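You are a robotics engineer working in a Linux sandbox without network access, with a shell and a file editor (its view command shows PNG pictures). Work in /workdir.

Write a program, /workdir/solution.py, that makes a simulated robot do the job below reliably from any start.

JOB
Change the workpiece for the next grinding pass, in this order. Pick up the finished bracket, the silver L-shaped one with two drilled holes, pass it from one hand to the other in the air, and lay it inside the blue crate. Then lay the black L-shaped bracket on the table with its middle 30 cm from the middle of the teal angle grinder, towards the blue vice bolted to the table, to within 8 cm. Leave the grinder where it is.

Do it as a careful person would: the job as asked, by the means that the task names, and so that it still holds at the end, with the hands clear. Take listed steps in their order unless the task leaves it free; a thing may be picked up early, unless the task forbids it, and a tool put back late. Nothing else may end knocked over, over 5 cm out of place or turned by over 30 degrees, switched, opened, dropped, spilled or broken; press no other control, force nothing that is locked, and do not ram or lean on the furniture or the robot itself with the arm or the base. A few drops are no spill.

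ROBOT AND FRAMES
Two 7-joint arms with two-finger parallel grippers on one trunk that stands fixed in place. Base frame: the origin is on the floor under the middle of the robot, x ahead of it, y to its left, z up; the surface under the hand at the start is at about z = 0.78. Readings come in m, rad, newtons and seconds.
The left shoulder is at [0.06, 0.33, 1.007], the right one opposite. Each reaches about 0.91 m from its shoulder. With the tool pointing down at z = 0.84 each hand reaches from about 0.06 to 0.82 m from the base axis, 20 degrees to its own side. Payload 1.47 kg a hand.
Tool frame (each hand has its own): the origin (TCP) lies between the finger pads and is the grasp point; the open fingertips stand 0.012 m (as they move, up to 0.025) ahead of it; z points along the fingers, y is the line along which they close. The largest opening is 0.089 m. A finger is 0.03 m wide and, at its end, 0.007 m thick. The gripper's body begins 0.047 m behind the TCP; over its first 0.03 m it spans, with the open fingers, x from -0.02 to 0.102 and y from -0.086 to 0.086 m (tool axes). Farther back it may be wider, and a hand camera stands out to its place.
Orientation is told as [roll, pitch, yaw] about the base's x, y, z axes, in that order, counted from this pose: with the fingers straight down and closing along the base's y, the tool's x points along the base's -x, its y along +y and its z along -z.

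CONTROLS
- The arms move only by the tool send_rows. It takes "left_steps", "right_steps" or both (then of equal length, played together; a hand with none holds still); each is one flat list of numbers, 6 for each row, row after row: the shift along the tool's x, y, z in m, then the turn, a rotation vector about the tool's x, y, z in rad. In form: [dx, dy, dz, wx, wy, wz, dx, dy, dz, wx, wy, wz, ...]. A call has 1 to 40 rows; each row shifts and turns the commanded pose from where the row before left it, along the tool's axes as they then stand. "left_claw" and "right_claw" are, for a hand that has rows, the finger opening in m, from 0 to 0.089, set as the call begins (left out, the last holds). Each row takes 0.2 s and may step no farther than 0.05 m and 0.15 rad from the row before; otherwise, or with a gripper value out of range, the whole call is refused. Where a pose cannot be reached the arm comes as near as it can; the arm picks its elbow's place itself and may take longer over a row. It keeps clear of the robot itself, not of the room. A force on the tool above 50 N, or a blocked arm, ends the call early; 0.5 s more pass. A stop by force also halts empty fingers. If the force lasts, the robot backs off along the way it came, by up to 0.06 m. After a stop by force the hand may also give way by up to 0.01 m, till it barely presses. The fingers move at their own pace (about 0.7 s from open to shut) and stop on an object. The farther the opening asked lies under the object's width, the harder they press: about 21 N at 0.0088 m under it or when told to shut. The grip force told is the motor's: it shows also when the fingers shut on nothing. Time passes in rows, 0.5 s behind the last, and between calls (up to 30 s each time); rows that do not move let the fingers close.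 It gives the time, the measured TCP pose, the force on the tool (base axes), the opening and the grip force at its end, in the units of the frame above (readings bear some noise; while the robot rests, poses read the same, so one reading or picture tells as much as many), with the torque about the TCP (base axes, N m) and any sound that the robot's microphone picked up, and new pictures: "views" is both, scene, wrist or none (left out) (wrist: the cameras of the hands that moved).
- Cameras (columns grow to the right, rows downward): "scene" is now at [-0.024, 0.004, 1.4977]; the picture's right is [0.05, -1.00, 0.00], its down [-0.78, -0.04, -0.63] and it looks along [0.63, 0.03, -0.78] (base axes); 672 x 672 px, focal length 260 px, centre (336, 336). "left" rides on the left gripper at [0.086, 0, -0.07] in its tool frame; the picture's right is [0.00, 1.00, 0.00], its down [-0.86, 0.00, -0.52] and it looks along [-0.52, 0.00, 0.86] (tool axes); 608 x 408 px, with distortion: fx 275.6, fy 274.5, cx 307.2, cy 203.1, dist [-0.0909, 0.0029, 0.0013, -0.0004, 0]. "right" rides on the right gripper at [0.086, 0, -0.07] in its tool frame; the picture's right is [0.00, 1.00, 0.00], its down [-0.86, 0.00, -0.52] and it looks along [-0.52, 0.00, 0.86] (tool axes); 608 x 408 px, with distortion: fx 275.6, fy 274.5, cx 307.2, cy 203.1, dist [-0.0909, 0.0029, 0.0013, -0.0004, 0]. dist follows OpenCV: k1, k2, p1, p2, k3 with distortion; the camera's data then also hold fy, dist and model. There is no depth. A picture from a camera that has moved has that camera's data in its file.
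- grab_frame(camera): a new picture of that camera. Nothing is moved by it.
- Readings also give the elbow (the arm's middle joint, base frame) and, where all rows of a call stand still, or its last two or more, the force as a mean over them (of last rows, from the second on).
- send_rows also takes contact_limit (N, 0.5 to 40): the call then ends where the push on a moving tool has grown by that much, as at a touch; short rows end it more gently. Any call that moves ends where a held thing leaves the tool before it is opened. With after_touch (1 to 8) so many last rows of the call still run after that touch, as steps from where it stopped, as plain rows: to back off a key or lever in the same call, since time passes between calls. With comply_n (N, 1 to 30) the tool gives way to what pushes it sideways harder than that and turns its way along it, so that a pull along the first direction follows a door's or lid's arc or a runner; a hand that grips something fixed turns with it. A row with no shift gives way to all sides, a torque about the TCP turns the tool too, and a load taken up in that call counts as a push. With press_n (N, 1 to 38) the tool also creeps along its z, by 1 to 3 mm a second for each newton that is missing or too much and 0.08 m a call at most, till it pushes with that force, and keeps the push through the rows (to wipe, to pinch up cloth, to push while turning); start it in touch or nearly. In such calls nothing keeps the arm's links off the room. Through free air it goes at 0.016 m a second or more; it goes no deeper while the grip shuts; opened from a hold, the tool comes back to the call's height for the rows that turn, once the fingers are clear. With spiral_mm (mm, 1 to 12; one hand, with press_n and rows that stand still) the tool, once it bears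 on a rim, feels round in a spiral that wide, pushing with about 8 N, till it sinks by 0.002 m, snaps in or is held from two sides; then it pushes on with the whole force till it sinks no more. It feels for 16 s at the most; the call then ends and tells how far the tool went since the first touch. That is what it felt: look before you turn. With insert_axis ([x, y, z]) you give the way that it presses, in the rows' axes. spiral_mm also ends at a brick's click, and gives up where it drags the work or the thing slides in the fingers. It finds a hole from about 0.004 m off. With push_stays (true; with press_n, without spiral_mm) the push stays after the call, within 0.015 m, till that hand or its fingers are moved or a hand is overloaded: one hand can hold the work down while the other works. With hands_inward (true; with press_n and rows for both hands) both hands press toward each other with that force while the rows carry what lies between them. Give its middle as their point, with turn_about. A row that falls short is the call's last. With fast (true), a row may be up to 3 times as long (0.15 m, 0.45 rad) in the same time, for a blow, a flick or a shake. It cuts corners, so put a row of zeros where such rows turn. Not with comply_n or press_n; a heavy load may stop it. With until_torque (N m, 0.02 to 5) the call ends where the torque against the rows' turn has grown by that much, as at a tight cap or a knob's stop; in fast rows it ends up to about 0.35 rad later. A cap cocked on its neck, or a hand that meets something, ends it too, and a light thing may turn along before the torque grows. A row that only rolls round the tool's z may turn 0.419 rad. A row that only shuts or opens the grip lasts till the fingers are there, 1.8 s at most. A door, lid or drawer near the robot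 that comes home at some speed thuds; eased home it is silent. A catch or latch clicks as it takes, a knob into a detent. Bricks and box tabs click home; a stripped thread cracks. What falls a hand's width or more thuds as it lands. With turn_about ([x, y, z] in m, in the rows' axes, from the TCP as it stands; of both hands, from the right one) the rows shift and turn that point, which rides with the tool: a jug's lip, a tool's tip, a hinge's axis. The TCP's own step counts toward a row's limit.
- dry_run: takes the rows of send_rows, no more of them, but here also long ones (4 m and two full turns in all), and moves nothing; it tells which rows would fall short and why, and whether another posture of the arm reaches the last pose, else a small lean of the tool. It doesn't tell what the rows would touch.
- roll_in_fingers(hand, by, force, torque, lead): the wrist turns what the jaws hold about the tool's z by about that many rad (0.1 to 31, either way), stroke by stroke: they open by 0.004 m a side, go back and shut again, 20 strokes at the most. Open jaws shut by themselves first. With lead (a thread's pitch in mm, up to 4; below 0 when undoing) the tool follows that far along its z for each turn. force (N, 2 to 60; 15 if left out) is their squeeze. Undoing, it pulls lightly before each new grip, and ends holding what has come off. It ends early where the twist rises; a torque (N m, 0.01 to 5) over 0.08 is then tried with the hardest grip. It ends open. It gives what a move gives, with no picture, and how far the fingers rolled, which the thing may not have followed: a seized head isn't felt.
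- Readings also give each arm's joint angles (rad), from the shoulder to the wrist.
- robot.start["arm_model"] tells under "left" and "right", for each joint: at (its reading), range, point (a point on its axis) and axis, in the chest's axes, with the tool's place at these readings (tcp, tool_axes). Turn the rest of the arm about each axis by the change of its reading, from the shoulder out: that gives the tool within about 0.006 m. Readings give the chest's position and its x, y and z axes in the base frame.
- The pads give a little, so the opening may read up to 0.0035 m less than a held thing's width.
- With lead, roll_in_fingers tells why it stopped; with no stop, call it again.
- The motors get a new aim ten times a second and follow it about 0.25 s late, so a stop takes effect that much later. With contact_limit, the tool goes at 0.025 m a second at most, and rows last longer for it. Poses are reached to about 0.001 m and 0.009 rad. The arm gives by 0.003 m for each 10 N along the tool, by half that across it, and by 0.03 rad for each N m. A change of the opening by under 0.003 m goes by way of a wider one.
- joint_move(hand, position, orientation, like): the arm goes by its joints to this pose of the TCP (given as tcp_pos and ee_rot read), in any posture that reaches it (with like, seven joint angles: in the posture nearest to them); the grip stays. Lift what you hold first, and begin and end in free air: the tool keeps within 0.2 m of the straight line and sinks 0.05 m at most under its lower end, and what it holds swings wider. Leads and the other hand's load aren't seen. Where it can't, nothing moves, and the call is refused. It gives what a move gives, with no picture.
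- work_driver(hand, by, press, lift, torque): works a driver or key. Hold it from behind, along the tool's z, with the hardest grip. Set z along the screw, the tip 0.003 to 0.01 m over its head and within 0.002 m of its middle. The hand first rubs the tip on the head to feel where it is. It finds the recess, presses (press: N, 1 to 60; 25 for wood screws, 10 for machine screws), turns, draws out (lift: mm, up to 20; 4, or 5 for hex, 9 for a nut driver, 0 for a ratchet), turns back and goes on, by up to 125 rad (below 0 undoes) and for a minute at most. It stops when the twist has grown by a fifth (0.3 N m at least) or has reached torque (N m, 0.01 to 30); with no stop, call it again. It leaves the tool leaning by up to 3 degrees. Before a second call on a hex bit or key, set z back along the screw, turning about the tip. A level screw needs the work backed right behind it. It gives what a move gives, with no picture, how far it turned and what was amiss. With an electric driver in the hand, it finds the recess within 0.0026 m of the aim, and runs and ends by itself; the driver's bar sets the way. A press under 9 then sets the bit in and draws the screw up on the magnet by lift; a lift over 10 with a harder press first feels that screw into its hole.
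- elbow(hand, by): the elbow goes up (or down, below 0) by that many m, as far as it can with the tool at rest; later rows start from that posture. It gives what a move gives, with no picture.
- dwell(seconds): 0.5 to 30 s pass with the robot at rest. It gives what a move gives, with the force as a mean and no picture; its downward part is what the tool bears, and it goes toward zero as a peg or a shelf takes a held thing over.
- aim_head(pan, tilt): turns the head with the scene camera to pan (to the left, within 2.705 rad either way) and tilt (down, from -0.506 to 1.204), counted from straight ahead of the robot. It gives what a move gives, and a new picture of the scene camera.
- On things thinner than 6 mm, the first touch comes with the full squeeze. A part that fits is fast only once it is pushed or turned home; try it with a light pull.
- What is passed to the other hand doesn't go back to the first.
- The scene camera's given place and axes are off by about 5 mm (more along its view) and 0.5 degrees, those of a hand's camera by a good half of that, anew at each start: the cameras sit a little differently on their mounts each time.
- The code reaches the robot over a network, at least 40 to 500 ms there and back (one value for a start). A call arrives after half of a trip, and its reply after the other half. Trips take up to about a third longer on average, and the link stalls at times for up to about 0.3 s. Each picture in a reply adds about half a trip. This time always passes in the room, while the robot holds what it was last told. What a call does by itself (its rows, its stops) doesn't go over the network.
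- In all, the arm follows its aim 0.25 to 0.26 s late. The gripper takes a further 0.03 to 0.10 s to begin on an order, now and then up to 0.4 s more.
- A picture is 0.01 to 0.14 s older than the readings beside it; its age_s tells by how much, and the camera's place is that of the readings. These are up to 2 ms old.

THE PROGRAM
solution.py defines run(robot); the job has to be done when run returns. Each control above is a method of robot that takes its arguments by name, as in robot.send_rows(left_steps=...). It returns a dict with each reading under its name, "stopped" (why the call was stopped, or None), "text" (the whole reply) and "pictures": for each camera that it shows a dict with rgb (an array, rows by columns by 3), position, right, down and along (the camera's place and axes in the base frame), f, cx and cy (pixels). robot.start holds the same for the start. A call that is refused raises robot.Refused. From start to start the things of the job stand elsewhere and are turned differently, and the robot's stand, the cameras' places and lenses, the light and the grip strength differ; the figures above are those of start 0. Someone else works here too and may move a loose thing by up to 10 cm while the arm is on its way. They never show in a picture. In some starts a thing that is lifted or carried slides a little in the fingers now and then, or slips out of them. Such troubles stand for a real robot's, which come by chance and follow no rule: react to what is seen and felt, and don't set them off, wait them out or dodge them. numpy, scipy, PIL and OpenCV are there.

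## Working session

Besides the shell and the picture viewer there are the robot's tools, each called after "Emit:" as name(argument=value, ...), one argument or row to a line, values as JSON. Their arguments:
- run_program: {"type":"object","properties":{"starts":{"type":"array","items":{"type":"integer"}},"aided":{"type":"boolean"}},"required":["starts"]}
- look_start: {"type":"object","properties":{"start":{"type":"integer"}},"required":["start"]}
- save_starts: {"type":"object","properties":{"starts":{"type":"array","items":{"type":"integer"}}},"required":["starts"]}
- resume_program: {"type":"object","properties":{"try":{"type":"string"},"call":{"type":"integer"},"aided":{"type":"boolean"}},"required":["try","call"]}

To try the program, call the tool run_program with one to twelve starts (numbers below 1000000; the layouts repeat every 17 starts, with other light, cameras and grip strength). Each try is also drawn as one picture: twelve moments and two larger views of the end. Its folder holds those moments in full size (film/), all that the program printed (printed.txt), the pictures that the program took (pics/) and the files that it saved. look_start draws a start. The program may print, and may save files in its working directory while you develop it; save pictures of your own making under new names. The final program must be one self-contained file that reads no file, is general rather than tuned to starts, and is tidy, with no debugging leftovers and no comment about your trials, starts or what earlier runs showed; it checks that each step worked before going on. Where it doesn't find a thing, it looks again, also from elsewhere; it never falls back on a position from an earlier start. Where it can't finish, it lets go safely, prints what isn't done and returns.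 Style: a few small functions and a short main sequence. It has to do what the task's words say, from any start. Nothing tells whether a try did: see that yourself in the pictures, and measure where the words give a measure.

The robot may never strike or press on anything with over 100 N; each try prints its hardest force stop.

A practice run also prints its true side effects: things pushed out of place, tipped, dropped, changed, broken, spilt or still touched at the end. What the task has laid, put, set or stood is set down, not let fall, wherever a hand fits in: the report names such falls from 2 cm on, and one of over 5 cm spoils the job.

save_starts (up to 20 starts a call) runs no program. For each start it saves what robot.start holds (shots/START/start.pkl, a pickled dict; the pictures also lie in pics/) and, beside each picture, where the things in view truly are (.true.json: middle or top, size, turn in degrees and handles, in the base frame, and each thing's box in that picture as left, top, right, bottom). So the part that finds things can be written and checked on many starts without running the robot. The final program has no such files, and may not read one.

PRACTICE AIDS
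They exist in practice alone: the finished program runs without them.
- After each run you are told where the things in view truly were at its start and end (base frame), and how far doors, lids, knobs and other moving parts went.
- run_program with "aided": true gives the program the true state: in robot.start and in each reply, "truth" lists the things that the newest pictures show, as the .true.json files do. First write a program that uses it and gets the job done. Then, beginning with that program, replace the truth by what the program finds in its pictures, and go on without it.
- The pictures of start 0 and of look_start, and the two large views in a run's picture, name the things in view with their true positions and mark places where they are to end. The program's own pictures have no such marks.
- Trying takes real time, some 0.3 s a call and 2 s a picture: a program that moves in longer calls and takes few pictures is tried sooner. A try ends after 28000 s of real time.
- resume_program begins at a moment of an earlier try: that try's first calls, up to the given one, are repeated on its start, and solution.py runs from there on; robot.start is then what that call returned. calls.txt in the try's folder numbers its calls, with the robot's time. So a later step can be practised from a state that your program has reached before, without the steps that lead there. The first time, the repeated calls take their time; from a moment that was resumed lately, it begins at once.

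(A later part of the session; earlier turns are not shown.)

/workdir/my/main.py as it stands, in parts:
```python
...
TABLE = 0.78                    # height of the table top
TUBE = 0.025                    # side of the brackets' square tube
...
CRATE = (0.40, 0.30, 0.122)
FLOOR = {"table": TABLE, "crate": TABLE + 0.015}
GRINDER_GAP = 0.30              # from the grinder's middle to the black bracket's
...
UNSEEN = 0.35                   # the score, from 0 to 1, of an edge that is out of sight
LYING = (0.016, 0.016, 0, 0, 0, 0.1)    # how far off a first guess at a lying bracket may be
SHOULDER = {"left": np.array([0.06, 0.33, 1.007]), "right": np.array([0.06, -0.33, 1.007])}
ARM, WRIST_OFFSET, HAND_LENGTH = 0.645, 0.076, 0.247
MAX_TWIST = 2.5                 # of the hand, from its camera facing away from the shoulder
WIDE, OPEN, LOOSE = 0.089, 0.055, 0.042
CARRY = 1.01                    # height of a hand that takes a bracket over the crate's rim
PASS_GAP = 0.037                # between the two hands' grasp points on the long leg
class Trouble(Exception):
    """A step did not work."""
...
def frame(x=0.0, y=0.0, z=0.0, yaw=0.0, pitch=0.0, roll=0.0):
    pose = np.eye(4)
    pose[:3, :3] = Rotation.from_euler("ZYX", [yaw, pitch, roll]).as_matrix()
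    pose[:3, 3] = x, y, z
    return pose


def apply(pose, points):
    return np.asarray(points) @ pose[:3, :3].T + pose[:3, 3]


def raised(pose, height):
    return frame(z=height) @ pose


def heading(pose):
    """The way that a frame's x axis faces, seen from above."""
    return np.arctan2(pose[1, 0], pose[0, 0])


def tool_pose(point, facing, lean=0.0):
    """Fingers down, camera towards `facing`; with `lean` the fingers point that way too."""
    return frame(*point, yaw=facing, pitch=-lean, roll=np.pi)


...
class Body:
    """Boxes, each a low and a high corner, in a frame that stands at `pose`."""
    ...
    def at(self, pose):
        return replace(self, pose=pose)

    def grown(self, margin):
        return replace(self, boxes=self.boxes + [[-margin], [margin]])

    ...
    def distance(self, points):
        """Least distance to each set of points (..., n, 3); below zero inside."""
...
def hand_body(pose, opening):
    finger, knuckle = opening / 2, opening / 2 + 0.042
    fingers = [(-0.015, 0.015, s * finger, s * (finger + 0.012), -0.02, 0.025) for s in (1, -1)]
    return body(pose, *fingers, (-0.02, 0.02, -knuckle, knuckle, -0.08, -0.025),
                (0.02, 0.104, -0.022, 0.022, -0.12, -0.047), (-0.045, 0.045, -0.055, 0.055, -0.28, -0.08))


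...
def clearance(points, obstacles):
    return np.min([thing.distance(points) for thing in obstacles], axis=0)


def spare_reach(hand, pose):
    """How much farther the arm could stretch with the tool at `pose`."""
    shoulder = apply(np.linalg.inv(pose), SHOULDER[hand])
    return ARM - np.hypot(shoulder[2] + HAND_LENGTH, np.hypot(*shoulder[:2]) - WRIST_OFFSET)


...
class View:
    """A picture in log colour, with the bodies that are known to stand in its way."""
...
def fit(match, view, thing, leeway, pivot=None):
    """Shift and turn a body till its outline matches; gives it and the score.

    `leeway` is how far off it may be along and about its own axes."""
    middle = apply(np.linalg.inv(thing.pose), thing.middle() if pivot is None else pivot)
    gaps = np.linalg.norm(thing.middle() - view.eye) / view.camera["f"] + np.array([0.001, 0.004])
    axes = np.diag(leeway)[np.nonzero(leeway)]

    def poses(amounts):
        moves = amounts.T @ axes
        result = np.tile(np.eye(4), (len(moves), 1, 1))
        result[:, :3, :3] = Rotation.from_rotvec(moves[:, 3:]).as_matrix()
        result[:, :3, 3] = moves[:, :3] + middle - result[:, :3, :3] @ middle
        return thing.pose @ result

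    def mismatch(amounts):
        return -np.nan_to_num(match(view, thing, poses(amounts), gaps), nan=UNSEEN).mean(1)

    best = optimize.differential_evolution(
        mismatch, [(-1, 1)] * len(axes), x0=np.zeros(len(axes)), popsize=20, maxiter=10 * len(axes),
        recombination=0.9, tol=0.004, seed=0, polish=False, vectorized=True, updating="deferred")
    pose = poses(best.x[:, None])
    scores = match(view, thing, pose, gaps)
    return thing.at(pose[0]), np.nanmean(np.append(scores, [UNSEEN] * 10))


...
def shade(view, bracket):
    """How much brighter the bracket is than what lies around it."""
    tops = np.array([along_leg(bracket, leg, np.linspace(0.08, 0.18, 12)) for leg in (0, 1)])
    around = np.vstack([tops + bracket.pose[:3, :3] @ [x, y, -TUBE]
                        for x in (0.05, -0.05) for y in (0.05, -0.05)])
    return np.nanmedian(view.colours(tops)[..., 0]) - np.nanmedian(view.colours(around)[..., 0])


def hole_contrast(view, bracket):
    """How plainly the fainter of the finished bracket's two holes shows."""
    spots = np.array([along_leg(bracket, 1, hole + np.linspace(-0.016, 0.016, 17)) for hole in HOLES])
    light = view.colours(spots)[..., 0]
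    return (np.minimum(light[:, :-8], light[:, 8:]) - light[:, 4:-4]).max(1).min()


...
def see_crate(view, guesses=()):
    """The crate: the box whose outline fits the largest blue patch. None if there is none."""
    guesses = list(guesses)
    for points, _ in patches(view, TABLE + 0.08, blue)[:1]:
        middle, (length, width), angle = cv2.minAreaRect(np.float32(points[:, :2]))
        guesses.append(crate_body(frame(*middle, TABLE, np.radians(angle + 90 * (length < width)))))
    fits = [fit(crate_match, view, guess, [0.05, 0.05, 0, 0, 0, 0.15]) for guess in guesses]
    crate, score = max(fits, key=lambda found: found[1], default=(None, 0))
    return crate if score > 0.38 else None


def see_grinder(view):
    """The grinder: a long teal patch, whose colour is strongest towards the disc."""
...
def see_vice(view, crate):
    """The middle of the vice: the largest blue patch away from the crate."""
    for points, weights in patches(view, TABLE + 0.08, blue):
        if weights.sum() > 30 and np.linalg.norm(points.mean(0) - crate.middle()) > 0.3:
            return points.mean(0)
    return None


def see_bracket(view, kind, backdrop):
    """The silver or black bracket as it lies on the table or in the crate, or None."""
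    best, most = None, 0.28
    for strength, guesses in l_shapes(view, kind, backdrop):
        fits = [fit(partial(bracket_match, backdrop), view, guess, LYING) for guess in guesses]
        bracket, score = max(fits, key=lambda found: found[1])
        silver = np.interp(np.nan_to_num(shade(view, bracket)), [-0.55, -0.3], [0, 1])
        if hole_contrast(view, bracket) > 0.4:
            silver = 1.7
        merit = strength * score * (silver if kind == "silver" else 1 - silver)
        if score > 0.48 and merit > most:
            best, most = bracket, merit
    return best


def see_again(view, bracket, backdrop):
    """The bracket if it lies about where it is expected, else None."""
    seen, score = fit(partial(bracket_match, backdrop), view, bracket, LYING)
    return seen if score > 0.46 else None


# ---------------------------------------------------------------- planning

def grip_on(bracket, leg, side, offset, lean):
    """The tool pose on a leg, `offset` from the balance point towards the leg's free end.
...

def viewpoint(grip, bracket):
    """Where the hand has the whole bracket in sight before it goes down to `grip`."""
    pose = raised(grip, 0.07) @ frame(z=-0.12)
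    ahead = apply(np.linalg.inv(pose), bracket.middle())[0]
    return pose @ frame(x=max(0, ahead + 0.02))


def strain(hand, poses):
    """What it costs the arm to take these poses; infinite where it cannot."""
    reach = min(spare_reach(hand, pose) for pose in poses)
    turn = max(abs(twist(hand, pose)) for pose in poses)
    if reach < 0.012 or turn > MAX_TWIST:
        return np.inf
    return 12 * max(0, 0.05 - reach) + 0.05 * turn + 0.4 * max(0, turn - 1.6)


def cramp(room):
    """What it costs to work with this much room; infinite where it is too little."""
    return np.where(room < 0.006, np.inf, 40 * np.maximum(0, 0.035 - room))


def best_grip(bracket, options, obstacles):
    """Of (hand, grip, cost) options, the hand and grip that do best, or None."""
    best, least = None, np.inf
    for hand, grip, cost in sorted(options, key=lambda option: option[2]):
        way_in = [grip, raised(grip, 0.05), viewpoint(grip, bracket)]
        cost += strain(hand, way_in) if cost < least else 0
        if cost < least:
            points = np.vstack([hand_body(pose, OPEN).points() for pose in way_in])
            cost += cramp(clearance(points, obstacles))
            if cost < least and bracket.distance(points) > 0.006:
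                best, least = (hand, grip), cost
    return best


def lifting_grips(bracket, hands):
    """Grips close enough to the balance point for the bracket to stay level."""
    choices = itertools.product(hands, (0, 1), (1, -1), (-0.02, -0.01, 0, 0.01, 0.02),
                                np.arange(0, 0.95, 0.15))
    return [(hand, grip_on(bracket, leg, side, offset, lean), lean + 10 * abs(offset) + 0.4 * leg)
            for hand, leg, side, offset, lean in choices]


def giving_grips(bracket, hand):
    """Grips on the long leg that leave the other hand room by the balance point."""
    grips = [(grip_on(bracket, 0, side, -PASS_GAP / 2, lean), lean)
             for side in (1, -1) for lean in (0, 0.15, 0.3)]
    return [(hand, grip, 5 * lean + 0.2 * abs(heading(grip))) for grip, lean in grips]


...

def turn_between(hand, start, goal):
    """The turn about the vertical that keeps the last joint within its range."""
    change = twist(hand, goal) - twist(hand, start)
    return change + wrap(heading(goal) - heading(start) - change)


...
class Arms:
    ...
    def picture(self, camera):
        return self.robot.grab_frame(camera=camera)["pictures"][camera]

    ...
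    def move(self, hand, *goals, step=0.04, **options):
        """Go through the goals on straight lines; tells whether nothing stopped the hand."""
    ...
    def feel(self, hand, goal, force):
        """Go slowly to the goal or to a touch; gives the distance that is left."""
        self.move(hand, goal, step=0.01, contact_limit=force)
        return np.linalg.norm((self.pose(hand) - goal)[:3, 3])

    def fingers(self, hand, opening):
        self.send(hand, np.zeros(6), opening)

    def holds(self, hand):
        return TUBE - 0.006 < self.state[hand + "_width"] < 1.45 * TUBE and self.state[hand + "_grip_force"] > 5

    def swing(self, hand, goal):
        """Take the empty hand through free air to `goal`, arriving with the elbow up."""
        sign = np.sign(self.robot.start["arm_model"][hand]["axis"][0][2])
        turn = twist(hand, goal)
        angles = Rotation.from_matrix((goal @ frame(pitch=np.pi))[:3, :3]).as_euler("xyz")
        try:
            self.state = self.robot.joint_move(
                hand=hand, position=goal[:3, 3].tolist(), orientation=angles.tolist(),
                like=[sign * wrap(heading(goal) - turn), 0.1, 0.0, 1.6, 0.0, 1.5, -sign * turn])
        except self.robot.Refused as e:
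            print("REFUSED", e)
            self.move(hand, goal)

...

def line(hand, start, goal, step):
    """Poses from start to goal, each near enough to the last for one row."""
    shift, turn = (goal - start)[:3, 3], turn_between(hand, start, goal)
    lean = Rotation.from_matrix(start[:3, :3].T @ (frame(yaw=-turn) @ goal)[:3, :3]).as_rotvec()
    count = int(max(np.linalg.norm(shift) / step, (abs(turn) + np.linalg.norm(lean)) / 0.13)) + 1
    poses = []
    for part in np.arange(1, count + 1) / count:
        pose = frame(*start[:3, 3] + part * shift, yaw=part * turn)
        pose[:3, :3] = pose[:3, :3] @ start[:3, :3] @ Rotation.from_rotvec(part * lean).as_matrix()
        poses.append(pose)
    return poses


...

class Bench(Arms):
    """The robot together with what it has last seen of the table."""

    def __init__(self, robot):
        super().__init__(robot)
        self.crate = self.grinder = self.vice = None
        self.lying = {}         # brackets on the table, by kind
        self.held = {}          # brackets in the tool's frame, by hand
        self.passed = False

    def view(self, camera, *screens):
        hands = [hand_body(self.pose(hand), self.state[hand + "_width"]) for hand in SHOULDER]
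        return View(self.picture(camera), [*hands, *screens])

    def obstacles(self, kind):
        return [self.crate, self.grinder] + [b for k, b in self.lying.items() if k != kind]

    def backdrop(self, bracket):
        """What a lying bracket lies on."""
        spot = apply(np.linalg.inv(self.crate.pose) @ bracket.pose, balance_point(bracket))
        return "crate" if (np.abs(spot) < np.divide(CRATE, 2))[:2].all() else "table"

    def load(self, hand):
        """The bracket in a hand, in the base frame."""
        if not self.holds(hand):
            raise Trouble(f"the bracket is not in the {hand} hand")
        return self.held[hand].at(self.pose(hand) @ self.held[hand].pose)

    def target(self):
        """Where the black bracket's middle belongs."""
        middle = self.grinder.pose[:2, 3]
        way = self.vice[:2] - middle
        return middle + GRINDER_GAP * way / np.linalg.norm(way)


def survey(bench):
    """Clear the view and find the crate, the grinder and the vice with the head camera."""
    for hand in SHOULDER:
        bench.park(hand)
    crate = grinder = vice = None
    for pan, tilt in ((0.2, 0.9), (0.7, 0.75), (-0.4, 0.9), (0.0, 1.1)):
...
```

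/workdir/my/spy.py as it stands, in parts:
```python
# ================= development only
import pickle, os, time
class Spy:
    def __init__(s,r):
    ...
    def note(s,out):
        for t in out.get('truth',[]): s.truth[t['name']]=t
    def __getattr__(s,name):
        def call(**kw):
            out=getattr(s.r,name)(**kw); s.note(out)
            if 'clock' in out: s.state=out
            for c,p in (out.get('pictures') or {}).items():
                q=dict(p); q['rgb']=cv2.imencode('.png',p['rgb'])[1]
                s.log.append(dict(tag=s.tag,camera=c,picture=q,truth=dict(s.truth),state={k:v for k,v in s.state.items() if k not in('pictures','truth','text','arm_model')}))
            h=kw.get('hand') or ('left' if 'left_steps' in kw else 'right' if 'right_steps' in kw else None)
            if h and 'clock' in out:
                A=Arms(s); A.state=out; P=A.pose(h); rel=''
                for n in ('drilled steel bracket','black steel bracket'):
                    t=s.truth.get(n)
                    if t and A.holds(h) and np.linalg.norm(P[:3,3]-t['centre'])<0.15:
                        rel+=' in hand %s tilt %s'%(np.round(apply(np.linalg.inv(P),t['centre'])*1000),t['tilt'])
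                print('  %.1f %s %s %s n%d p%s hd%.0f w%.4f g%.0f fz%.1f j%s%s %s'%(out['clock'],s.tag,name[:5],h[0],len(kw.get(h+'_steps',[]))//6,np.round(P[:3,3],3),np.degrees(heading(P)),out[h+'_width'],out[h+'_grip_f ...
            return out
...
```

```bash
cd /workdir/my; cp main.py main_v1.py; python - <<'E'
s=open('main.py').read()
def rep(a,b):
    global s
    assert s.count(a)==1,(s.count(a),a)
    s=s.replace(a,b)
def between(a,b,new):
    global s
    i=s.index(a); j=s.index(b,i) if b else len(s)
    s=s[:i]+new+s[j:]

rep('''    """Shift and turn a body till its outline matches; gives it and the score.
''','''    """Shift and turn a body till its outline matches; gives it and each half's score.
''')
rep('''    scores = match(view, thing, pose, gaps)
    return thing.at(pose[0]), np.nanmean(np.append(scores, [UNSEEN] * 10))
''','''    halves = np.array_split(match(view, thing, pose, gaps)[0], 2)
    return thing.at(pose[0]), np.array([np.nanmean([*half, *[UNSEEN] * 5]) for half in halves])


def best_fit(match, view, guesses, leeway):
    """The best fit that starts from one of the guesses, and its mean score."""
    fits = [fit(match, view, guess, leeway) for guess in guesses]
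    return max([(thing, scores.mean()) for thing, scores in fits],
               key=lambda found: found[1], default=(None, 0))
''')
rep('''    fits = [fit(crate_match, view, guess, [0.05, 0.05, 0, 0, 0, 0.15]) for guess in guesses]
    crate, score = max(fits, key=lambda found: found[1], default=(None, 0))
''','''    crate, score = best_fit(crate_match, view, guesses, [0.05, 0.05, 0, 0, 0, 0.15])
''')
rep('''        fits = [fit(partial(bracket_match, backdrop), view, guess, LYING) for guess in guesses]
        bracket, score = max(fits, key=lambda found: found[1])
        silver = np.interp(np.nan_to_num(shade(view, bracket)), [-0.55, -0.3], [0, 1])
        if hole_contrast(view, bracket) > 0.4:
            silver = 1.7
        merit = strength * score * (silver if kind == "silver" else 1 - silver)
        if score > 0.48 and merit > most:
''','''        bracket, score = best_fit(partial(bracket_match, backdrop), view, guesses, LYING)
        if score < 0.46:
            continue
        silver = np.interp(shade(view, bracket), [-0.55, -0.3], [0, 1])
        if hole_contrast(view, bracket) > 0.4:
            silver = 1.7
        merit = strength * score * (silver if kind == "silver" else 1 - silver)
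        if merit > most:
''')
between('def see_again','# -----','''def see_again(view, bracket, backdrop):
    """The bracket if both its legs lie about where they are expected, else None."""
    seen, scores = fit(partial(bracket_match, backdrop), view, bracket, LYING)
    return seen if scores.min() > 0.34 and scores.mean() > 0.42 else None


''')
between('def viewpoint','def strain','''def way_up(grip):
    """The poses by which a hand leaves a grip: over the crate's rim, then back."""
    return [raised(grip, 0.13), raised(grip, 0.13) @ frame(z=-0.08)]


''')
between('def best_grip','def giving_grips','''def best_grip(bracket, options, obstacles):
    """Of (hand, grip, cost) options, the hand and grip that do best, or None."""
    best, least = None, np.inf
    for hand, grip, cost in sorted(options, key=lambda option: option[2]):
        cost += strain(hand, [grip, *way_up(grip)]) if cost < least else 0
        if cost < least:
            points = np.vstack([hand_body(raised(grip, up), OPEN).points() for up in (0, 0.05)])
            cost += cramp(clearance(points, obstacles))
            if cost < least and bracket.distance(points) > 0.006:
                best, least = (hand, grip), cost
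    return best


def any_grips(bracket, hands, offsets=np.arange(-0.02, 0.15, 0.02)):
    """Grips all along both legs, upright or leaning."""
    choices = itertools.product(hands, (0, 1), (1, -1), offsets, np.arange(-0.3, 0.95, 0.15))
    return [(hand, grip_on(bracket, leg, side, offset, lean), abs(lean) + 10 * abs(offset) + 0.4 * leg)
            for hand, leg, side, offset, lean in choices]


def lifting_grips(bracket, hands):
    """Grips close enough to the balance point for the bracket to stay level."""
    return any_grips(bracket, hands, np.linspace(-0.02, 0.02, 5))


''')
between('def giving_grips','def turn_between','''def giving_grips(bracket, hands):
    """Grips on the long leg that leave the other hand room by the balance point."""
    grips = [(grip_on(bracket, 0, side, -PASS_GAP / 2, lean), lean)
             for side in (1, -1) for lean in (0, 0.15, 0.3)]
    return [(hand, grip, 5 * lean + 0.2 * abs(heading(grip))) for hand in hands for grip, lean in grips]


def laden_points(held):
    """Points of a hand and the bracket that it holds, in the tool's frame."""
    return np.vstack([held.points(), hand_body(np.eye(4), LOOSE).points()])


def room_along(path, held, obstacles):
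    """The least room that a laden hand has along a path."""
    points = laden_points(held)
    return clearance(np.vstack([apply(pose, points) for pose in path]), obstacles)


def best_place(hand, tool, held, spots, obstacles):
    """The tool pose that lays `held` level at one of the (x, y, z, cost) spots, or None."""
    level = frame(yaw=heading(tool @ held.pose)) @ np.linalg.inv(held.pose)
    level = frame(*-apply(level, held.middle())) @ level
    points = apply(level, laden_points(held))
    best, least = None, np.inf
    for turn in np.radians(np.arange(-180, 180, 10)):
        costs = cramp(clearance(apply(frame(yaw=turn), points) + spots[:, None, :3], obstacles))
        costs += spots[:, 3]
        goal = frame(*spots[costs.argmin(), :3], yaw=turn) @ level
        cost = costs.min() + strain(hand, [goal, *way_up(goal)])
        cost += 0.15 * abs(turn_between(hand, tool, goal))
        if cost < least:
            best, least = goal, cost
    return best


def spots_about(middle, floor, reach, cost):
    """A grid of (x, y, z, cost) spots for a bracket's middle."""
    steps = np.arange(-reach, reach + 0.001, 0.01)
    return np.array([(middle[0] + x, middle[1] + y, FLOOR[floor] + TUBE / 2, cost * np.hypot(x, y))
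                     for x in steps for y in steps if np.hypot(x, y) <= reach])


''')
between('        except self.robot.Refused as e:','def line(','''        except self.robot.Refused:
            self.move(hand, goal)
            self.state = self.robot.elbow(hand=hand, by=0.2)

    def withdraw(self, hand):
        """Open a hand and take it into free air."""
        if self.state[hand + "_width"] < LOOSE - 0.003:
            self.fingers(hand, LOOSE)
        tool = self.pose(hand)
        if tool[2, 2] > -0.5:
            self.move(hand, tool @ frame(z=-0.08), step=0.02)
        elif tool[2, 3] < CARRY - 0.04:
            self.move(hand, *way_up(raised(tool, TABLE + 0.04 - tool[2, 3])), step=0.025)

    def park(self, hand):
        """Swing the arm out to its side, clear of the head camera's view."""
        side = np.sign(SHOULDER[hand][1])
        goal = tool_pose([0.10, side * 0.76, 1.14], side * 1.1)
        if np.abs(self.pose(hand) - goal).max() > 0.03:
            self.swing(hand, goal)


''')
rep('''        """Take the empty hand through free air to `goal`, arriving with the elbow up."""
''','''        """Take the empty hand through free air to `goal`, arriving with the elbow up."""
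        self.withdraw(hand)
        if self.state[hand + "_width"] < WIDE - 0.003:
            self.fingers(hand, WIDE)
''')
rep('''ARM, WRIST_OFFSET''','''OTHER = {"left": "right", "right": "left"}
ARM, WRIST_OFFSET''')
between('class Bench',None,'''class Bench(Arms):
    """The robot together with what it has last seen of the table."""

    def __init__(self, robot):
        super().__init__(robot)
        self.crate = self.grinder = self.vice = None
        self.holder = self.held = None      # a hand, and its bracket in the tool's frame
        self.source = None                  # that bracket where it was picked up
        self.passed = False

    def view(self, camera, *screens):
        hands = [hand_body(self.pose(hand), self.state[hand + "_width"]) for hand in SHOULDER]
        return View(self.picture(camera), [*hands, *screens])

    def obstacles(self):
        return [self.crate, self.grinder]

    def backdrop(self, spot):
        """Whether a spot is in the crate or on the table."""
        inside = np.abs(apply(np.linalg.inv(self.crate.pose), spot)) < np.divide(CRATE, 2)
        return "crate" if inside[:2].all() else "table"

    def load(self):
        """The held bracket in the base frame."""
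        if not self.holds(self.holder):
            raise Trouble(f"the bracket is not in the {self.holder} hand")
        return self.held.at(self.pose(self.holder) @ self.held.pose)

    def place(self, spots):
        """The best tool pose for laying the held bracket at one of the spots, or None."""
        return best_place(self.holder, self.pose(self.holder), self.held, spots, self.obstacles())

    def target(self):
        """Where the black bracket's middle belongs."""
        middle = self.grinder.pose[:3, 3]
        way = (self.vice - middle) * [1, 1, 0]
        return middle + GRINDER_GAP * way / np.linalg.norm(way)


def survey(bench):
    """Clear the view and find the crate, the grinder and the vice with the head camera."""
    free_hands(bench)
    crate = grinder = vice = None
    for pan, tilt in ((0.2, 0.9), (0.7, 0.75), (-0.4, 0.9), (0.0, 1.1)):
        view = View(bench.robot.aim_head(pan=pan, tilt=tilt)["pictures"]["scene"])
        crate, grinder = crate or see_crate(view), grinder or see_grinder(view)
        if crate and vice is None:
            vice = see_vice(view, crate)
        if grinder and vice is not None:
            bench.crate, bench.grinder, bench.vice = crate, grinder, vice
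            return
    raise Trouble("cannot find all of the crate, the grinder and the vice")


def look_over(bench, spot):
    """Aim the nearer hand's camera at a spot from high above it; gives that hand."""
    hand = "left" if spot[1] > 0 else "right"
    out = spot - SHOULDER[hand]
    for lean in np.arange(0.4, 1.2, 0.1):
        pose = tool_pose([*spot[:2], TABLE], np.arctan2(out[1], out[0]), lean) @ frame(0.14, 0, -0.32)
        if spare_reach(hand, pose) > 0.04:
            break
    bench.park(OTHER[hand])
    bench.swing(hand, pose)
    return hand


def look_at_crate(bench):
    hand = look_over(bench, bench.crate.middle())
    bench.crate = see_crate(bench.view(hand), [bench.crate]) or bench.crate


def sights(bench):
    """Cameras and what they look at: the head's, then the hands' all over the table."""
    yield "scene", "table"
    yield look_over(bench, bench.crate.middle()), "crate"
    for spot in itertools.product((0.72, 0.42), (0.25, -0.1), [TABLE]):
        yield look_over(bench, spot), "table"


def find(bench, kind):
    """Look about for a bracket, and make sure of it from straight above."""
    walls = bench.crate.grown(0.01)
    for camera, backdrop in sights(bench):
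        bracket = see_bracket(bench.view(camera, walls), kind, backdrop)
        if bracket:
            bracket = see_bracket(bench.view(look_over(bench, bracket.middle()), walls), kind, backdrop)
        if bracket:
            return bracket
    raise Trouble(f"cannot find the {kind} bracket")


def grasp(bench, bracket, hand, grip):
    """Close a hand on a bracket, after a last look that it still lies there."""
    hold = np.linalg.inv(bracket.pose) @ grip
    over, back = way_up(grip)
    bench.swing(hand, back)
    bench.move(hand, over, opening=OPEN)
    if bench.feel(hand, raised(grip, 0.07), 6) > 0.01:
        raise Trouble("something is in the hand's way")
    seen = see_again(bench.view(hand, bench.crate), bracket, bench.backdrop(grip[:3, 3]))
    if seen is None:
        raise Trouble("the bracket is no longer where it was seen")
    if bench.feel(hand, seen.pose @ hold, 6) > 0.006:
        raise Trouble("the fingers did not get round the bracket")
    bench.fingers(hand, 0.0)
    bench.holder, bench.held, bench.source = hand, seen.at(np.linalg.inv(hold)), seen
    bench.load()


def carry(bench, *goals, **options):
    """Move the hand that holds a bracket, and see that it still does."""
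    arrived = bench.move(bench.holder, *goals, step=0.025, **options)
    bench.load()
    if not arrived or np.abs(bench.pose(bench.holder) - goals[-1]).max() > 0.05:
        raise Trouble(f"the {bench.holder} hand did not get where it should")


def slide_clear(bench, liftable):
    """Slide the held bracket towards open space, to where it can be gripped for lifting."""
    hand, tool, bracket = bench.holder, bench.pose(bench.holder), bench.load()
    space = bench.target() if bench.backdrop(tool[:3, 3]) == "table" else bench.crate.middle()
    way = np.arctan2(*(space - tool[:3, 3])[1::-1])
    least = min(0.01, room_along([tool], bench.held, bench.obstacles()) - 0.001)
    for length, turn in itertools.product((0.05, 0.08, 0.12, 0.17), (0, 0.4, -0.4, 0.8, -0.8, 1.2, -1.2)):
        short, full = (frame(*apply(frame(yaw=way + turn), [part, 0, 0])) for part in (length - 0.025, length))
        if (strain(hand, [full @ tool]) < np.inf
                and room_along(line(hand, tool, full @ tool, 0.01), bench.held, bench.obstacles()) > least
                and all(liftable(bracket.at(shift @ bracket.pose)) for shift in (short, full))):
            carry(bench, full @ tool, contact_limit=12)
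            return bench.load()
    raise Trouble("there is no room to slide the bracket clear")


def pick_up(bench, bracket, hands, grips):
    """Get one of `grips` on a bracket, first sliding it clear if it lies badly for that."""
    def liftable(lying):
        return best_grip(lying, grips(lying, hands), bench.obstacles())

    choice = liftable(bracket)
    if choice is None:
        choice = best_grip(bracket, any_grips(bracket, hands), bench.obstacles())
        if choice is None:
            raise Trouble("there is no way to grip the bracket")
        bench.park(OTHER[choice[0]])
        grasp(bench, bracket, *choice)
        slide_clear(bench, liftable)
        bench.withdraw(bench.holder)
        raise Trouble("the bracket had to be slid clear first")
    bench.park(OTHER[choice[0]])
    grasp(bench, bracket, *choice)


def set_down(bench, goal):
    """Lower the held bracket till it rests, let go and draw the hand back."""
    left = bench.feel(bench.holder, raised(goal, -0.006), 10)
    bench.load()
    if left > 0.04:
        raise Trouble("the bracket met something on its way down")
    bench.withdraw(bench.holder)


def present(bench):
    """Hold the bracket out over free table, upright and facing the other hand."""
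    spots = np.array([[(x, y, TABLE)] for x in (0.45, 0.48) for y in np.linspace(-0.1, 0.1, 11)])
    x, y, _ = spots[clearance(spots, bench.obstacles()).argmax(), 0]
    tool, bracket = bench.pose(bench.holder), bench.load()
    turn = frame(yaw=-heading(tool)) @ frame(*-apply(bracket.pose, bracket.boxes[0].mean(0)))
    level = frame(x, y, 1.0) @ turn @ tool
    upright = frame(x, y, 1.05, roll=-np.sign(SHOULDER[bench.holder][1]) * np.pi / 2) @ turn @ tool
    carry(bench, raised(tool, 0.16), level, upright)


def taking_grip(bench, taker):
    """Look at how the bracket sits in the giver's hand; gives it and the grip from across."""
    tool, bracket = bench.pose(bench.holder), bench.load()
    leg = apply(bracket.pose, bracket.boxes[0].mean(0))
    slant = tool_pose(leg, 0.0) @ frame(roll=-np.sign(SHOULDER[taker][1]) * 0.75)
    bench.swing(taker, tool_pose([0.42, SHOULDER[taker][1] * 1.25, 1.14], 0.0, 0.4))
    bench.move(taker, slant @ frame(x=0.02, z=-0.18))
    bench.load()
    seen, scores = fit(partial(bracket_match, "air"), bench.view(taker), bracket,
                       [0.025, 0, 0.025, 0, 0.4, 0], tool[:3, 3])
    if scores.mean() < 0.43:
        raise Trouble("the bracket sits askew in the hand")
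    flipped = Body(np.sort(seen.boxes * [1, -1, 1], axis=1), seen.pose @ frame(roll=np.pi))
    side = np.sign(seen.pose[:3, 0] @ tool[:3, 0])
    for offset in np.arange(0, 0.036, 0.001):
        grip = grip_on(flipped, 0, side, offset, 0) @ frame(z=0.014)
        if hand_body(tool, TUBE).distance(hand_body(grip, TUBE).points()) > 0.006:
            return flipped, grip
    raise Trouble("the bracket has slid too far in the hand")


def hand_over(bench):
    """Pass the held bracket in the air; the giver lets go once the taker has it."""
    giver, taker = bench.holder, OTHER[bench.holder]
    bracket, grip = taking_grip(bench, taker)
    bench.move(taker, grip @ frame(z=-0.13), grip @ frame(z=-0.065), opening=OPEN, step=0.025)
    bench.load()
    if bench.feel(taker, grip, 5) > 0.006:
        raise Trouble("the hands got in each other's way")
    bench.fingers(taker, 0.0)
    if not bench.holds(taker):
        raise Trouble("the second hand did not get hold of the bracket")
    bench.holder, bench.held = taker, bracket.at(np.linalg.inv(grip) @ bracket.pose)
    bench.fingers(giver, OPEN)
    bench.withdraw(giver)
    bench.load()
    bench.passed = True
    bench.move(giver, tool_pose(grip[:3, 3] + [0, SHOULDER[giver][1] * 1.15, 0.04], 0.0))
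    carry(bench, tool_pose([*grip[:2, 3], CARRY], 0.0))


def lay_in_crate(bench):
    """Lay the held bracket where it and the hand stay farthest from the crate's walls."""
    for _ in range(3):
        goal = bench.place(spots_about(bench.crate.middle(), "crate", 0.08, 1))
        if goal is None:
            break
        carry(bench, raised(goal, CARRY - goal[2, 3]))
        seen = see_crate(bench.view("scene", bench.load().grown(0.008)), [bench.crate])
        if seen is None or np.linalg.norm(seen.middle() - bench.crate.middle()) < 0.03:
            set_down(bench, goal)
            return
        bench.crate = seen
    raise Trouble("cannot bring the bracket over the crate")


def put_away_finished(bench):
    """Pick up the silver bracket, pass it to the other hand and lay it in the crate."""
    taker = "left" if bench.crate.middle()[1] > 0 else "right"
    bracket = find(bench, "silver")
    look_at_crate(bench)
    if bench.passed:
        pick_up(bench, bracket, [taker], lifting_grips)
        carry(bench, *way_up(bench.pose(taker)))
    else:
        pick_up(bench, bracket, [OTHER[taker]], giving_grips)
        present(bench)
        hand_over(bench)
    lay_in_crate(bench)
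    look_at_crate(bench)
    if not see_bracket(bench.view(taker, bench.crate), "silver", "crate"):
        raise Trouble("the silver bracket does not lie in the crate")


def set_out_blank(bench):
    """Lay the black bracket at its distance from the grinder, towards the vice."""
    bracket = find(bench, "black")
    look_at_crate(bench)
    pick_up(bench, bracket, SHOULDER, lifting_grips)
    tool, goal = bench.pose(bench.holder), bench.place(spots_about(bench.target(), "table", 0.04, 30))
    if goal is None:
        raise Trouble("there is no room for the black bracket by the grinder")
    path = [raised(tool, 0.045), raised(goal, 0.045)]
    if room_along(line(bench.holder, *path, 0.02), bench.held, bench.obstacles()) < 0.02:
        path = way_up(tool) + [raised(goal, 0.17)]
    carry(bench, *path)
    set_down(bench, goal)
    survey(bench)
    if np.linalg.norm(find(bench, "black").middle() - bench.target()) > 0.055:
        raise Trouble("the black bracket does not lie where it belongs")


def free_hands(bench):
    """Park both hands; a bracket that is still held goes back to where it came from."""
    for hand in sorted(SHOULDER, key=lambda hand: hand == bench.holder):
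        if hand == bench.holder and bench.holds(hand):
            tool, home = bench.pose(hand), bench.source.middle()
            bench.move(hand, tool_pose([*tool[:2, 3], CARRY], heading(tool)))
            goal = bench.place(spots_about(home, bench.backdrop(home), 0.08, 5))
            if goal is None:
                goal = raised(bench.pose(hand), TABLE + TUBE - CARRY)
            bench.move(hand, raised(goal, 0.17), step=0.025)
            bench.feel(hand, raised(goal, -0.006), 10)
        bench.park(hand)


def attempt(bench, step):
    """Do a step, starting it afresh when it fails; tells whether it got done."""
    for _ in range(8):
        try:
            survey(bench)
            step(bench)
            return True
        except (Trouble, bench.robot.Refused) as trouble:
            print(f"Setback: {trouble}.")
    return False


def run(robot):
    bench = Bench(robot)
    if not attempt(bench, put_away_finished):
        print("Not done: the silver bracket is not laid in the crate, the black one not set out.")
    elif not attempt(bench, set_out_blank):
        print("Not done: the black bracket is not laid by the grinder.")
    else:
        print("Done.")
    free_hands(bench)
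''')
open('main.py','w').write(s)

s=open('spy.py').read()
rep("            out=getattr(s.r,name)(**kw); s.note(out)\n","""            fr=sys._getframe(1); names=[]
            while fr: names.append(fr.f_code.co_name); fr=fr.f_back
            names=[n for n in names if n in TAGS]; s.tag='/'.join([{'put_away_finished':'S','set_out_blank':'B'}.get(n,n) for n in names[::-1]])
            try: out=getattr(s.r,name)(**kw)
            except s.Refused as e:
                print('  REFUSED',s.tag,name,e,kw if name!='send_rows' else '',file=s.f,flush=True); raise
            s.note(out)
""")
rep("import pickle, os, time\n","import pickle, os, time, sys\nTAGS='put_away_finished set_out_blank survey look_at_crate find grasp slide_clear set_down present taking_grip hand_over lay_in_crate free_hands'.split()\n")
open('spy.py','w').write(s)
E
cd ..; cat my/main.py my/spy.py > solution.py; python -m pyflakes my/main.py; wc -l my/main.py
```

```text
897 my/main.py
python3.13: No module named pyflakes
```

Emit:
run_program(
  starts=[34,37,39,41,44,47],
  aided=true,
)

```text
start 34: the program ran to its end; ended at 194 s after 62 calls; force stops 0; side effects: none; picture: runs/009_start34/film.png
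truly, at the start (base frame, m): drilled steel bracket middle [0.385, 0.1, 0.793], turned -83.0 degrees; finished parts crate middle [0.451, 0.48, 0.842], turned -90.0 degrees; black steel bracket middle [0.746, 0.034, 0.793], turned 167.0 degrees; work table top [0.65, 0.05, 0.78], turned -90.0 degrees; spindle lock button middle [0.475, -0.145, 0.87], slid to -0.0 (shut 0.0, open 0.004); grinder switch middle [0.388, -0.116, 0.832], slid to -0.0 (shut 0.0, open 0.01); angle grinder middle [0.373, -0.152, 0.824], turned 9.0 degrees; coarse grinding disc middle [0.493, -0.133, 0.797], turned 9.0 degrees
truly, at the end (base frame, m): drilled steel bracket middle [0.404, 0.486, 0.808], turned 150.0 degrees; finished parts crate middle [0.451, 0.48, 0.842], turned -90.0 degrees; black steel bracket middle [0.54, 0.117, 0.793], turned -104.0 degrees; work table top [0.65, 0.05, 0.78], turned -90.0 degrees
truly, parts that move: spindle lock button slides from 0 (shut) to 4 (open) mm: -0 at the start, -0 to -0 on the way, -0 at the end; grinder switch slides from 0 (shut) to 10 (open) mm: -0 at the start, -0 to -0 on the way, -0 at the end
Done.

start 37: the program ran to its end; ended at 206 s after 61 calls; force stops 0; side effects: none; picture: runs/009_start37/film.png
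truly, at the start (base frame, m): drilled steel bracket middle [0.3, 0.039, 0.793], turned 80.0 degrees; finished parts crate middle [0.401, 0.43, 0.842], turned -90.0 degrees; black steel bracket middle [0.729, 0.179, 0.793], turned -10.0 degrees; work table top [0.6, 0.0, 0.78], turned -90.0 degrees; spindle lock button middle [0.426, -0.195, 0.87], slid to -0.0 (shut 0.0, open 0.004); grinder switch middle [0.339, -0.166, 0.832], slid to -0.0 (shut 0.0, open 0.01); angle grinder middle [0.323, -0.202, 0.824], turned 9.0 degrees; coarse grinding disc middle [0.443, -0.183, 0.797], turned 9.0 degrees; tube offcut middle [0.655, 0.6, 0.792], turned 10.0 degrees; spigot tube middle [0.71, 0.535, 0.79], turned 7.0 degrees; tube offcut middle [0.74, 0.62, 0.792], turned -70.0 degrees; tube offcut middle [0.7, 0.685, 0.792], turned -30.0 degrees
truly, at the end (base frame, m): drilled steel bracket middle [0.452, 0.429, 0.807], turned -50.0 degrees; finished parts crate middle [0.401, 0.43, 0.842], turned -90.0 degrees; black steel bracket middle [0.496, 0.055, 0.793], turned -110.0 degrees; work table top [0.6, 0.0, 0.78], turned -90.0 degrees
truly, parts that move: spindle lock button slides from 0 (shut) to 4 (open) mm: -0 at the start, -0 to -0 on the way, -0 at the end; grinder switch slides from 0 (shut) to 10 (open) mm: -0 at the start, -0 to -0 on the way, -0 at the end
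Done.

start 39: the program ran to its end; ended at 200 s after 65 calls; force stops 0; side effects: none; picture: runs/009_start39/film.png
truly, at the start (base frame, m): drilled steel bracket middle [0.335, 0.05, 0.793], turned -83.0 degrees; finished parts crate middle [0.401, 0.43, 0.842], turned -90.0 degrees; black steel bracket middle [0.719, 0.243, 0.793], turned 64.0 degrees; work table top [0.6, 0.0, 0.78], turned -90.0 degrees; spindle lock button middle [0.426, -0.195, 0.87], slid to -0.0 (shut 0.0, open 0.004); grinder switch middle [0.339, -0.166, 0.832], slid to -0.0 (shut 0.0, open 0.01); angle grinder middle [0.323, -0.202, 0.824], turned 9.0 degrees; coarse grinding disc middle [0.443, -0.183, 0.797], turned 9.0 degrees; tube offcut middle [0.655, 0.6, 0.792], turned 10.0 degrees; spigot tube middle [0.71, 0.535, 0.79], turned 7.0 degrees; tube offcut middle [0.74, 0.62, 0.792], turned -70.0 degrees; tube offcut middle [0.7, 0.685, 0.792], turned -30.0 degrees
truly, at the end (base frame, m): drilled steel bracket middle [0.355, 0.43, 0.808], turned 160.0 degrees; finished parts crate middle [0.401, 0.43, 0.842], turned -90.0 degrees; black steel bracket middle [0.482, 0.055, 0.793], turned 65.0 degrees; work table top [0.6, 0.0, 0.78], turned -90.0 degrees
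truly, parts that move: spindle lock button slides from 0 (shut) to 4 (open) mm: -0 at the start, -0 to -0 on the way, -0 at the end; grinder switch slides from 0 (shut) to 10 (open) mm: -0 at the start, -0 to -0 on the way, -0 at the end
Done.

start 41: the program ran to its end; ended at 204 s after 62 calls; force stops 0; side effects: none; picture: runs/009_start41/film.png
truly, at the start (base frame, m): drilled steel bracket middle [0.335, 0.05, 0.793], turned -83.0 degrees; finished parts crate middle [0.401, 0.43, 0.842], turned -90.0 degrees; black steel bracket middle [0.673, 0.044, 0.793], turned -177.0 degrees; work table top [0.6, 0.0, 0.78], turned -90.0 degrees; spindle lock button middle [0.426, -0.195, 0.87], slid to -0.0 (shut 0.0, open 0.004); grinder switch middle [0.339, -0.166, 0.832], slid to -0.0 (shut 0.0, open 0.01); angle grinder middle [0.323, -0.202, 0.824], turned 9.0 degrees; coarse grinding disc middle [0.443, -0.183, 0.797], turned 9.0 degrees
truly, at the end (base frame, m): drilled steel bracket middle [0.351, 0.438, 0.808], turned 150.0 degrees; finished parts crate middle [0.401, 0.43, 0.842], turned -90.0 degrees; black steel bracket middle [0.495, 0.067, 0.793], turned -108.0 degrees; work table top [0.6, 0.0, 0.78], turned -90.0 degrees
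truly, parts that move: spindle lock button slides from 0 (shut) to 4 (open) mm: -0 at the start, -0 to -0 on the way, -0 at the end; grinder switch slides from 0 (shut) to 10 (open) mm: -0 at the start, -0 to -0 on the way, -0 at the end
Done.

start 44: the program ran to its end; ended at 190 s after 61 calls; force stops 0; side effects: none; picture: runs/009_start44/film.png
truly, at the start (base frame, m): drilled steel bracket middle [0.289, -0.001, 0.793], turned 83.0 degrees; finished parts crate middle [0.401, 0.38, 0.842], turned -90.0 degrees; black steel bracket middle [0.761, 0.21, 0.793], turned 115.0 degrees; work table top [0.6, -0.05, 0.78], turned -90.0 degrees; grinder switch middle [0.34, -0.215, 0.832], slid to -0.0 (shut 0.0, open 0.01); spindle lock button middle [0.427, -0.245, 0.87], slid to -0.0 (shut 0.0, open 0.004); angle grinder middle [0.324, -0.251, 0.824], turned 9.0 degrees; coarse grinding disc middle [0.444, -0.233, 0.797], turned 9.0 degrees
truly, at the end (base frame, m): drilled steel bracket middle [0.451, 0.379, 0.807], turned -50.0 degrees; finished parts crate middle [0.401, 0.38, 0.842], turned -90.0 degrees; black steel bracket middle [0.479, 0.011, 0.793], turned 74.0 degrees; work table top [0.6, -0.05, 0.78], turned -90.0 degrees
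truly, parts that move: grinder switch slides from 0 (shut) to 10 (open) mm: -0 at the start, -0 to -0 on the way, -0 at the end; spindle lock button slides from 0 (shut) to 4 (open) mm: -0 at the start, -0 to -0 on the way, -0 at the end
solution.py:322: RuntimeWarning: All-NaN slice encountered
  return np.nanmedian(view.colours(tops)[..., 0]) - np.nanmedian(view.colours(around)[..., 0])
Done.

start 47: the program ran to its end; ended at 194 s after 65 calls; force stops 0; side effects: none; picture: runs/009_start47/film.png
truly, at the start (base frame, m): drilled steel bracket middle [0.335, 0.05, 0.793], turned -83.0 degrees; finished parts crate middle [0.401, 0.43, 0.842], turned -90.0 degrees; black steel bracket middle [0.781, 0.236, 0.793], turned -177.0 degrees; work table top [0.6, 0.0, 0.78], turned -90.0 degrees; spindle lock button middle [0.426, -0.195, 0.87], slid to -0.0 (shut 0.0, open 0.004); grinder switch middle [0.339, -0.166, 0.832], slid to -0.0 (shut 0.0, open 0.01); angle grinder middle [0.323, -0.202, 0.824], turned 9.0 degrees; coarse grinding disc middle [0.443, -0.183, 0.797], turned 9.0 degrees
truly, at the end (base frame, m): drilled steel bracket middle [0.35, 0.434, 0.808], turned 160.0 degrees; finished parts crate middle [0.401, 0.43, 0.842], turned -90.0 degrees; black steel bracket middle [0.492, 0.067, 0.793], turned 103.0 degrees; work table top [0.6, 0.0, 0.78], turned -90.0 degrees
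truly, parts that move: spindle lock button slides from 0 (shut) to 4 (open) mm: -0 at the start, -0 to -0 on the way, -0 at the end; grinder switch slides from 0 (shut) to 10 (open) mm: -0 at the start, -0 to -0 on the way, -0 at the end
solution.py:322: RuntimeWarning: All-NaN slice encountered
  return np.nanmedian(view.colours(tops)[..., 0]) - np.nanmedian(view.colours(around)[..., 0])
Done.
```

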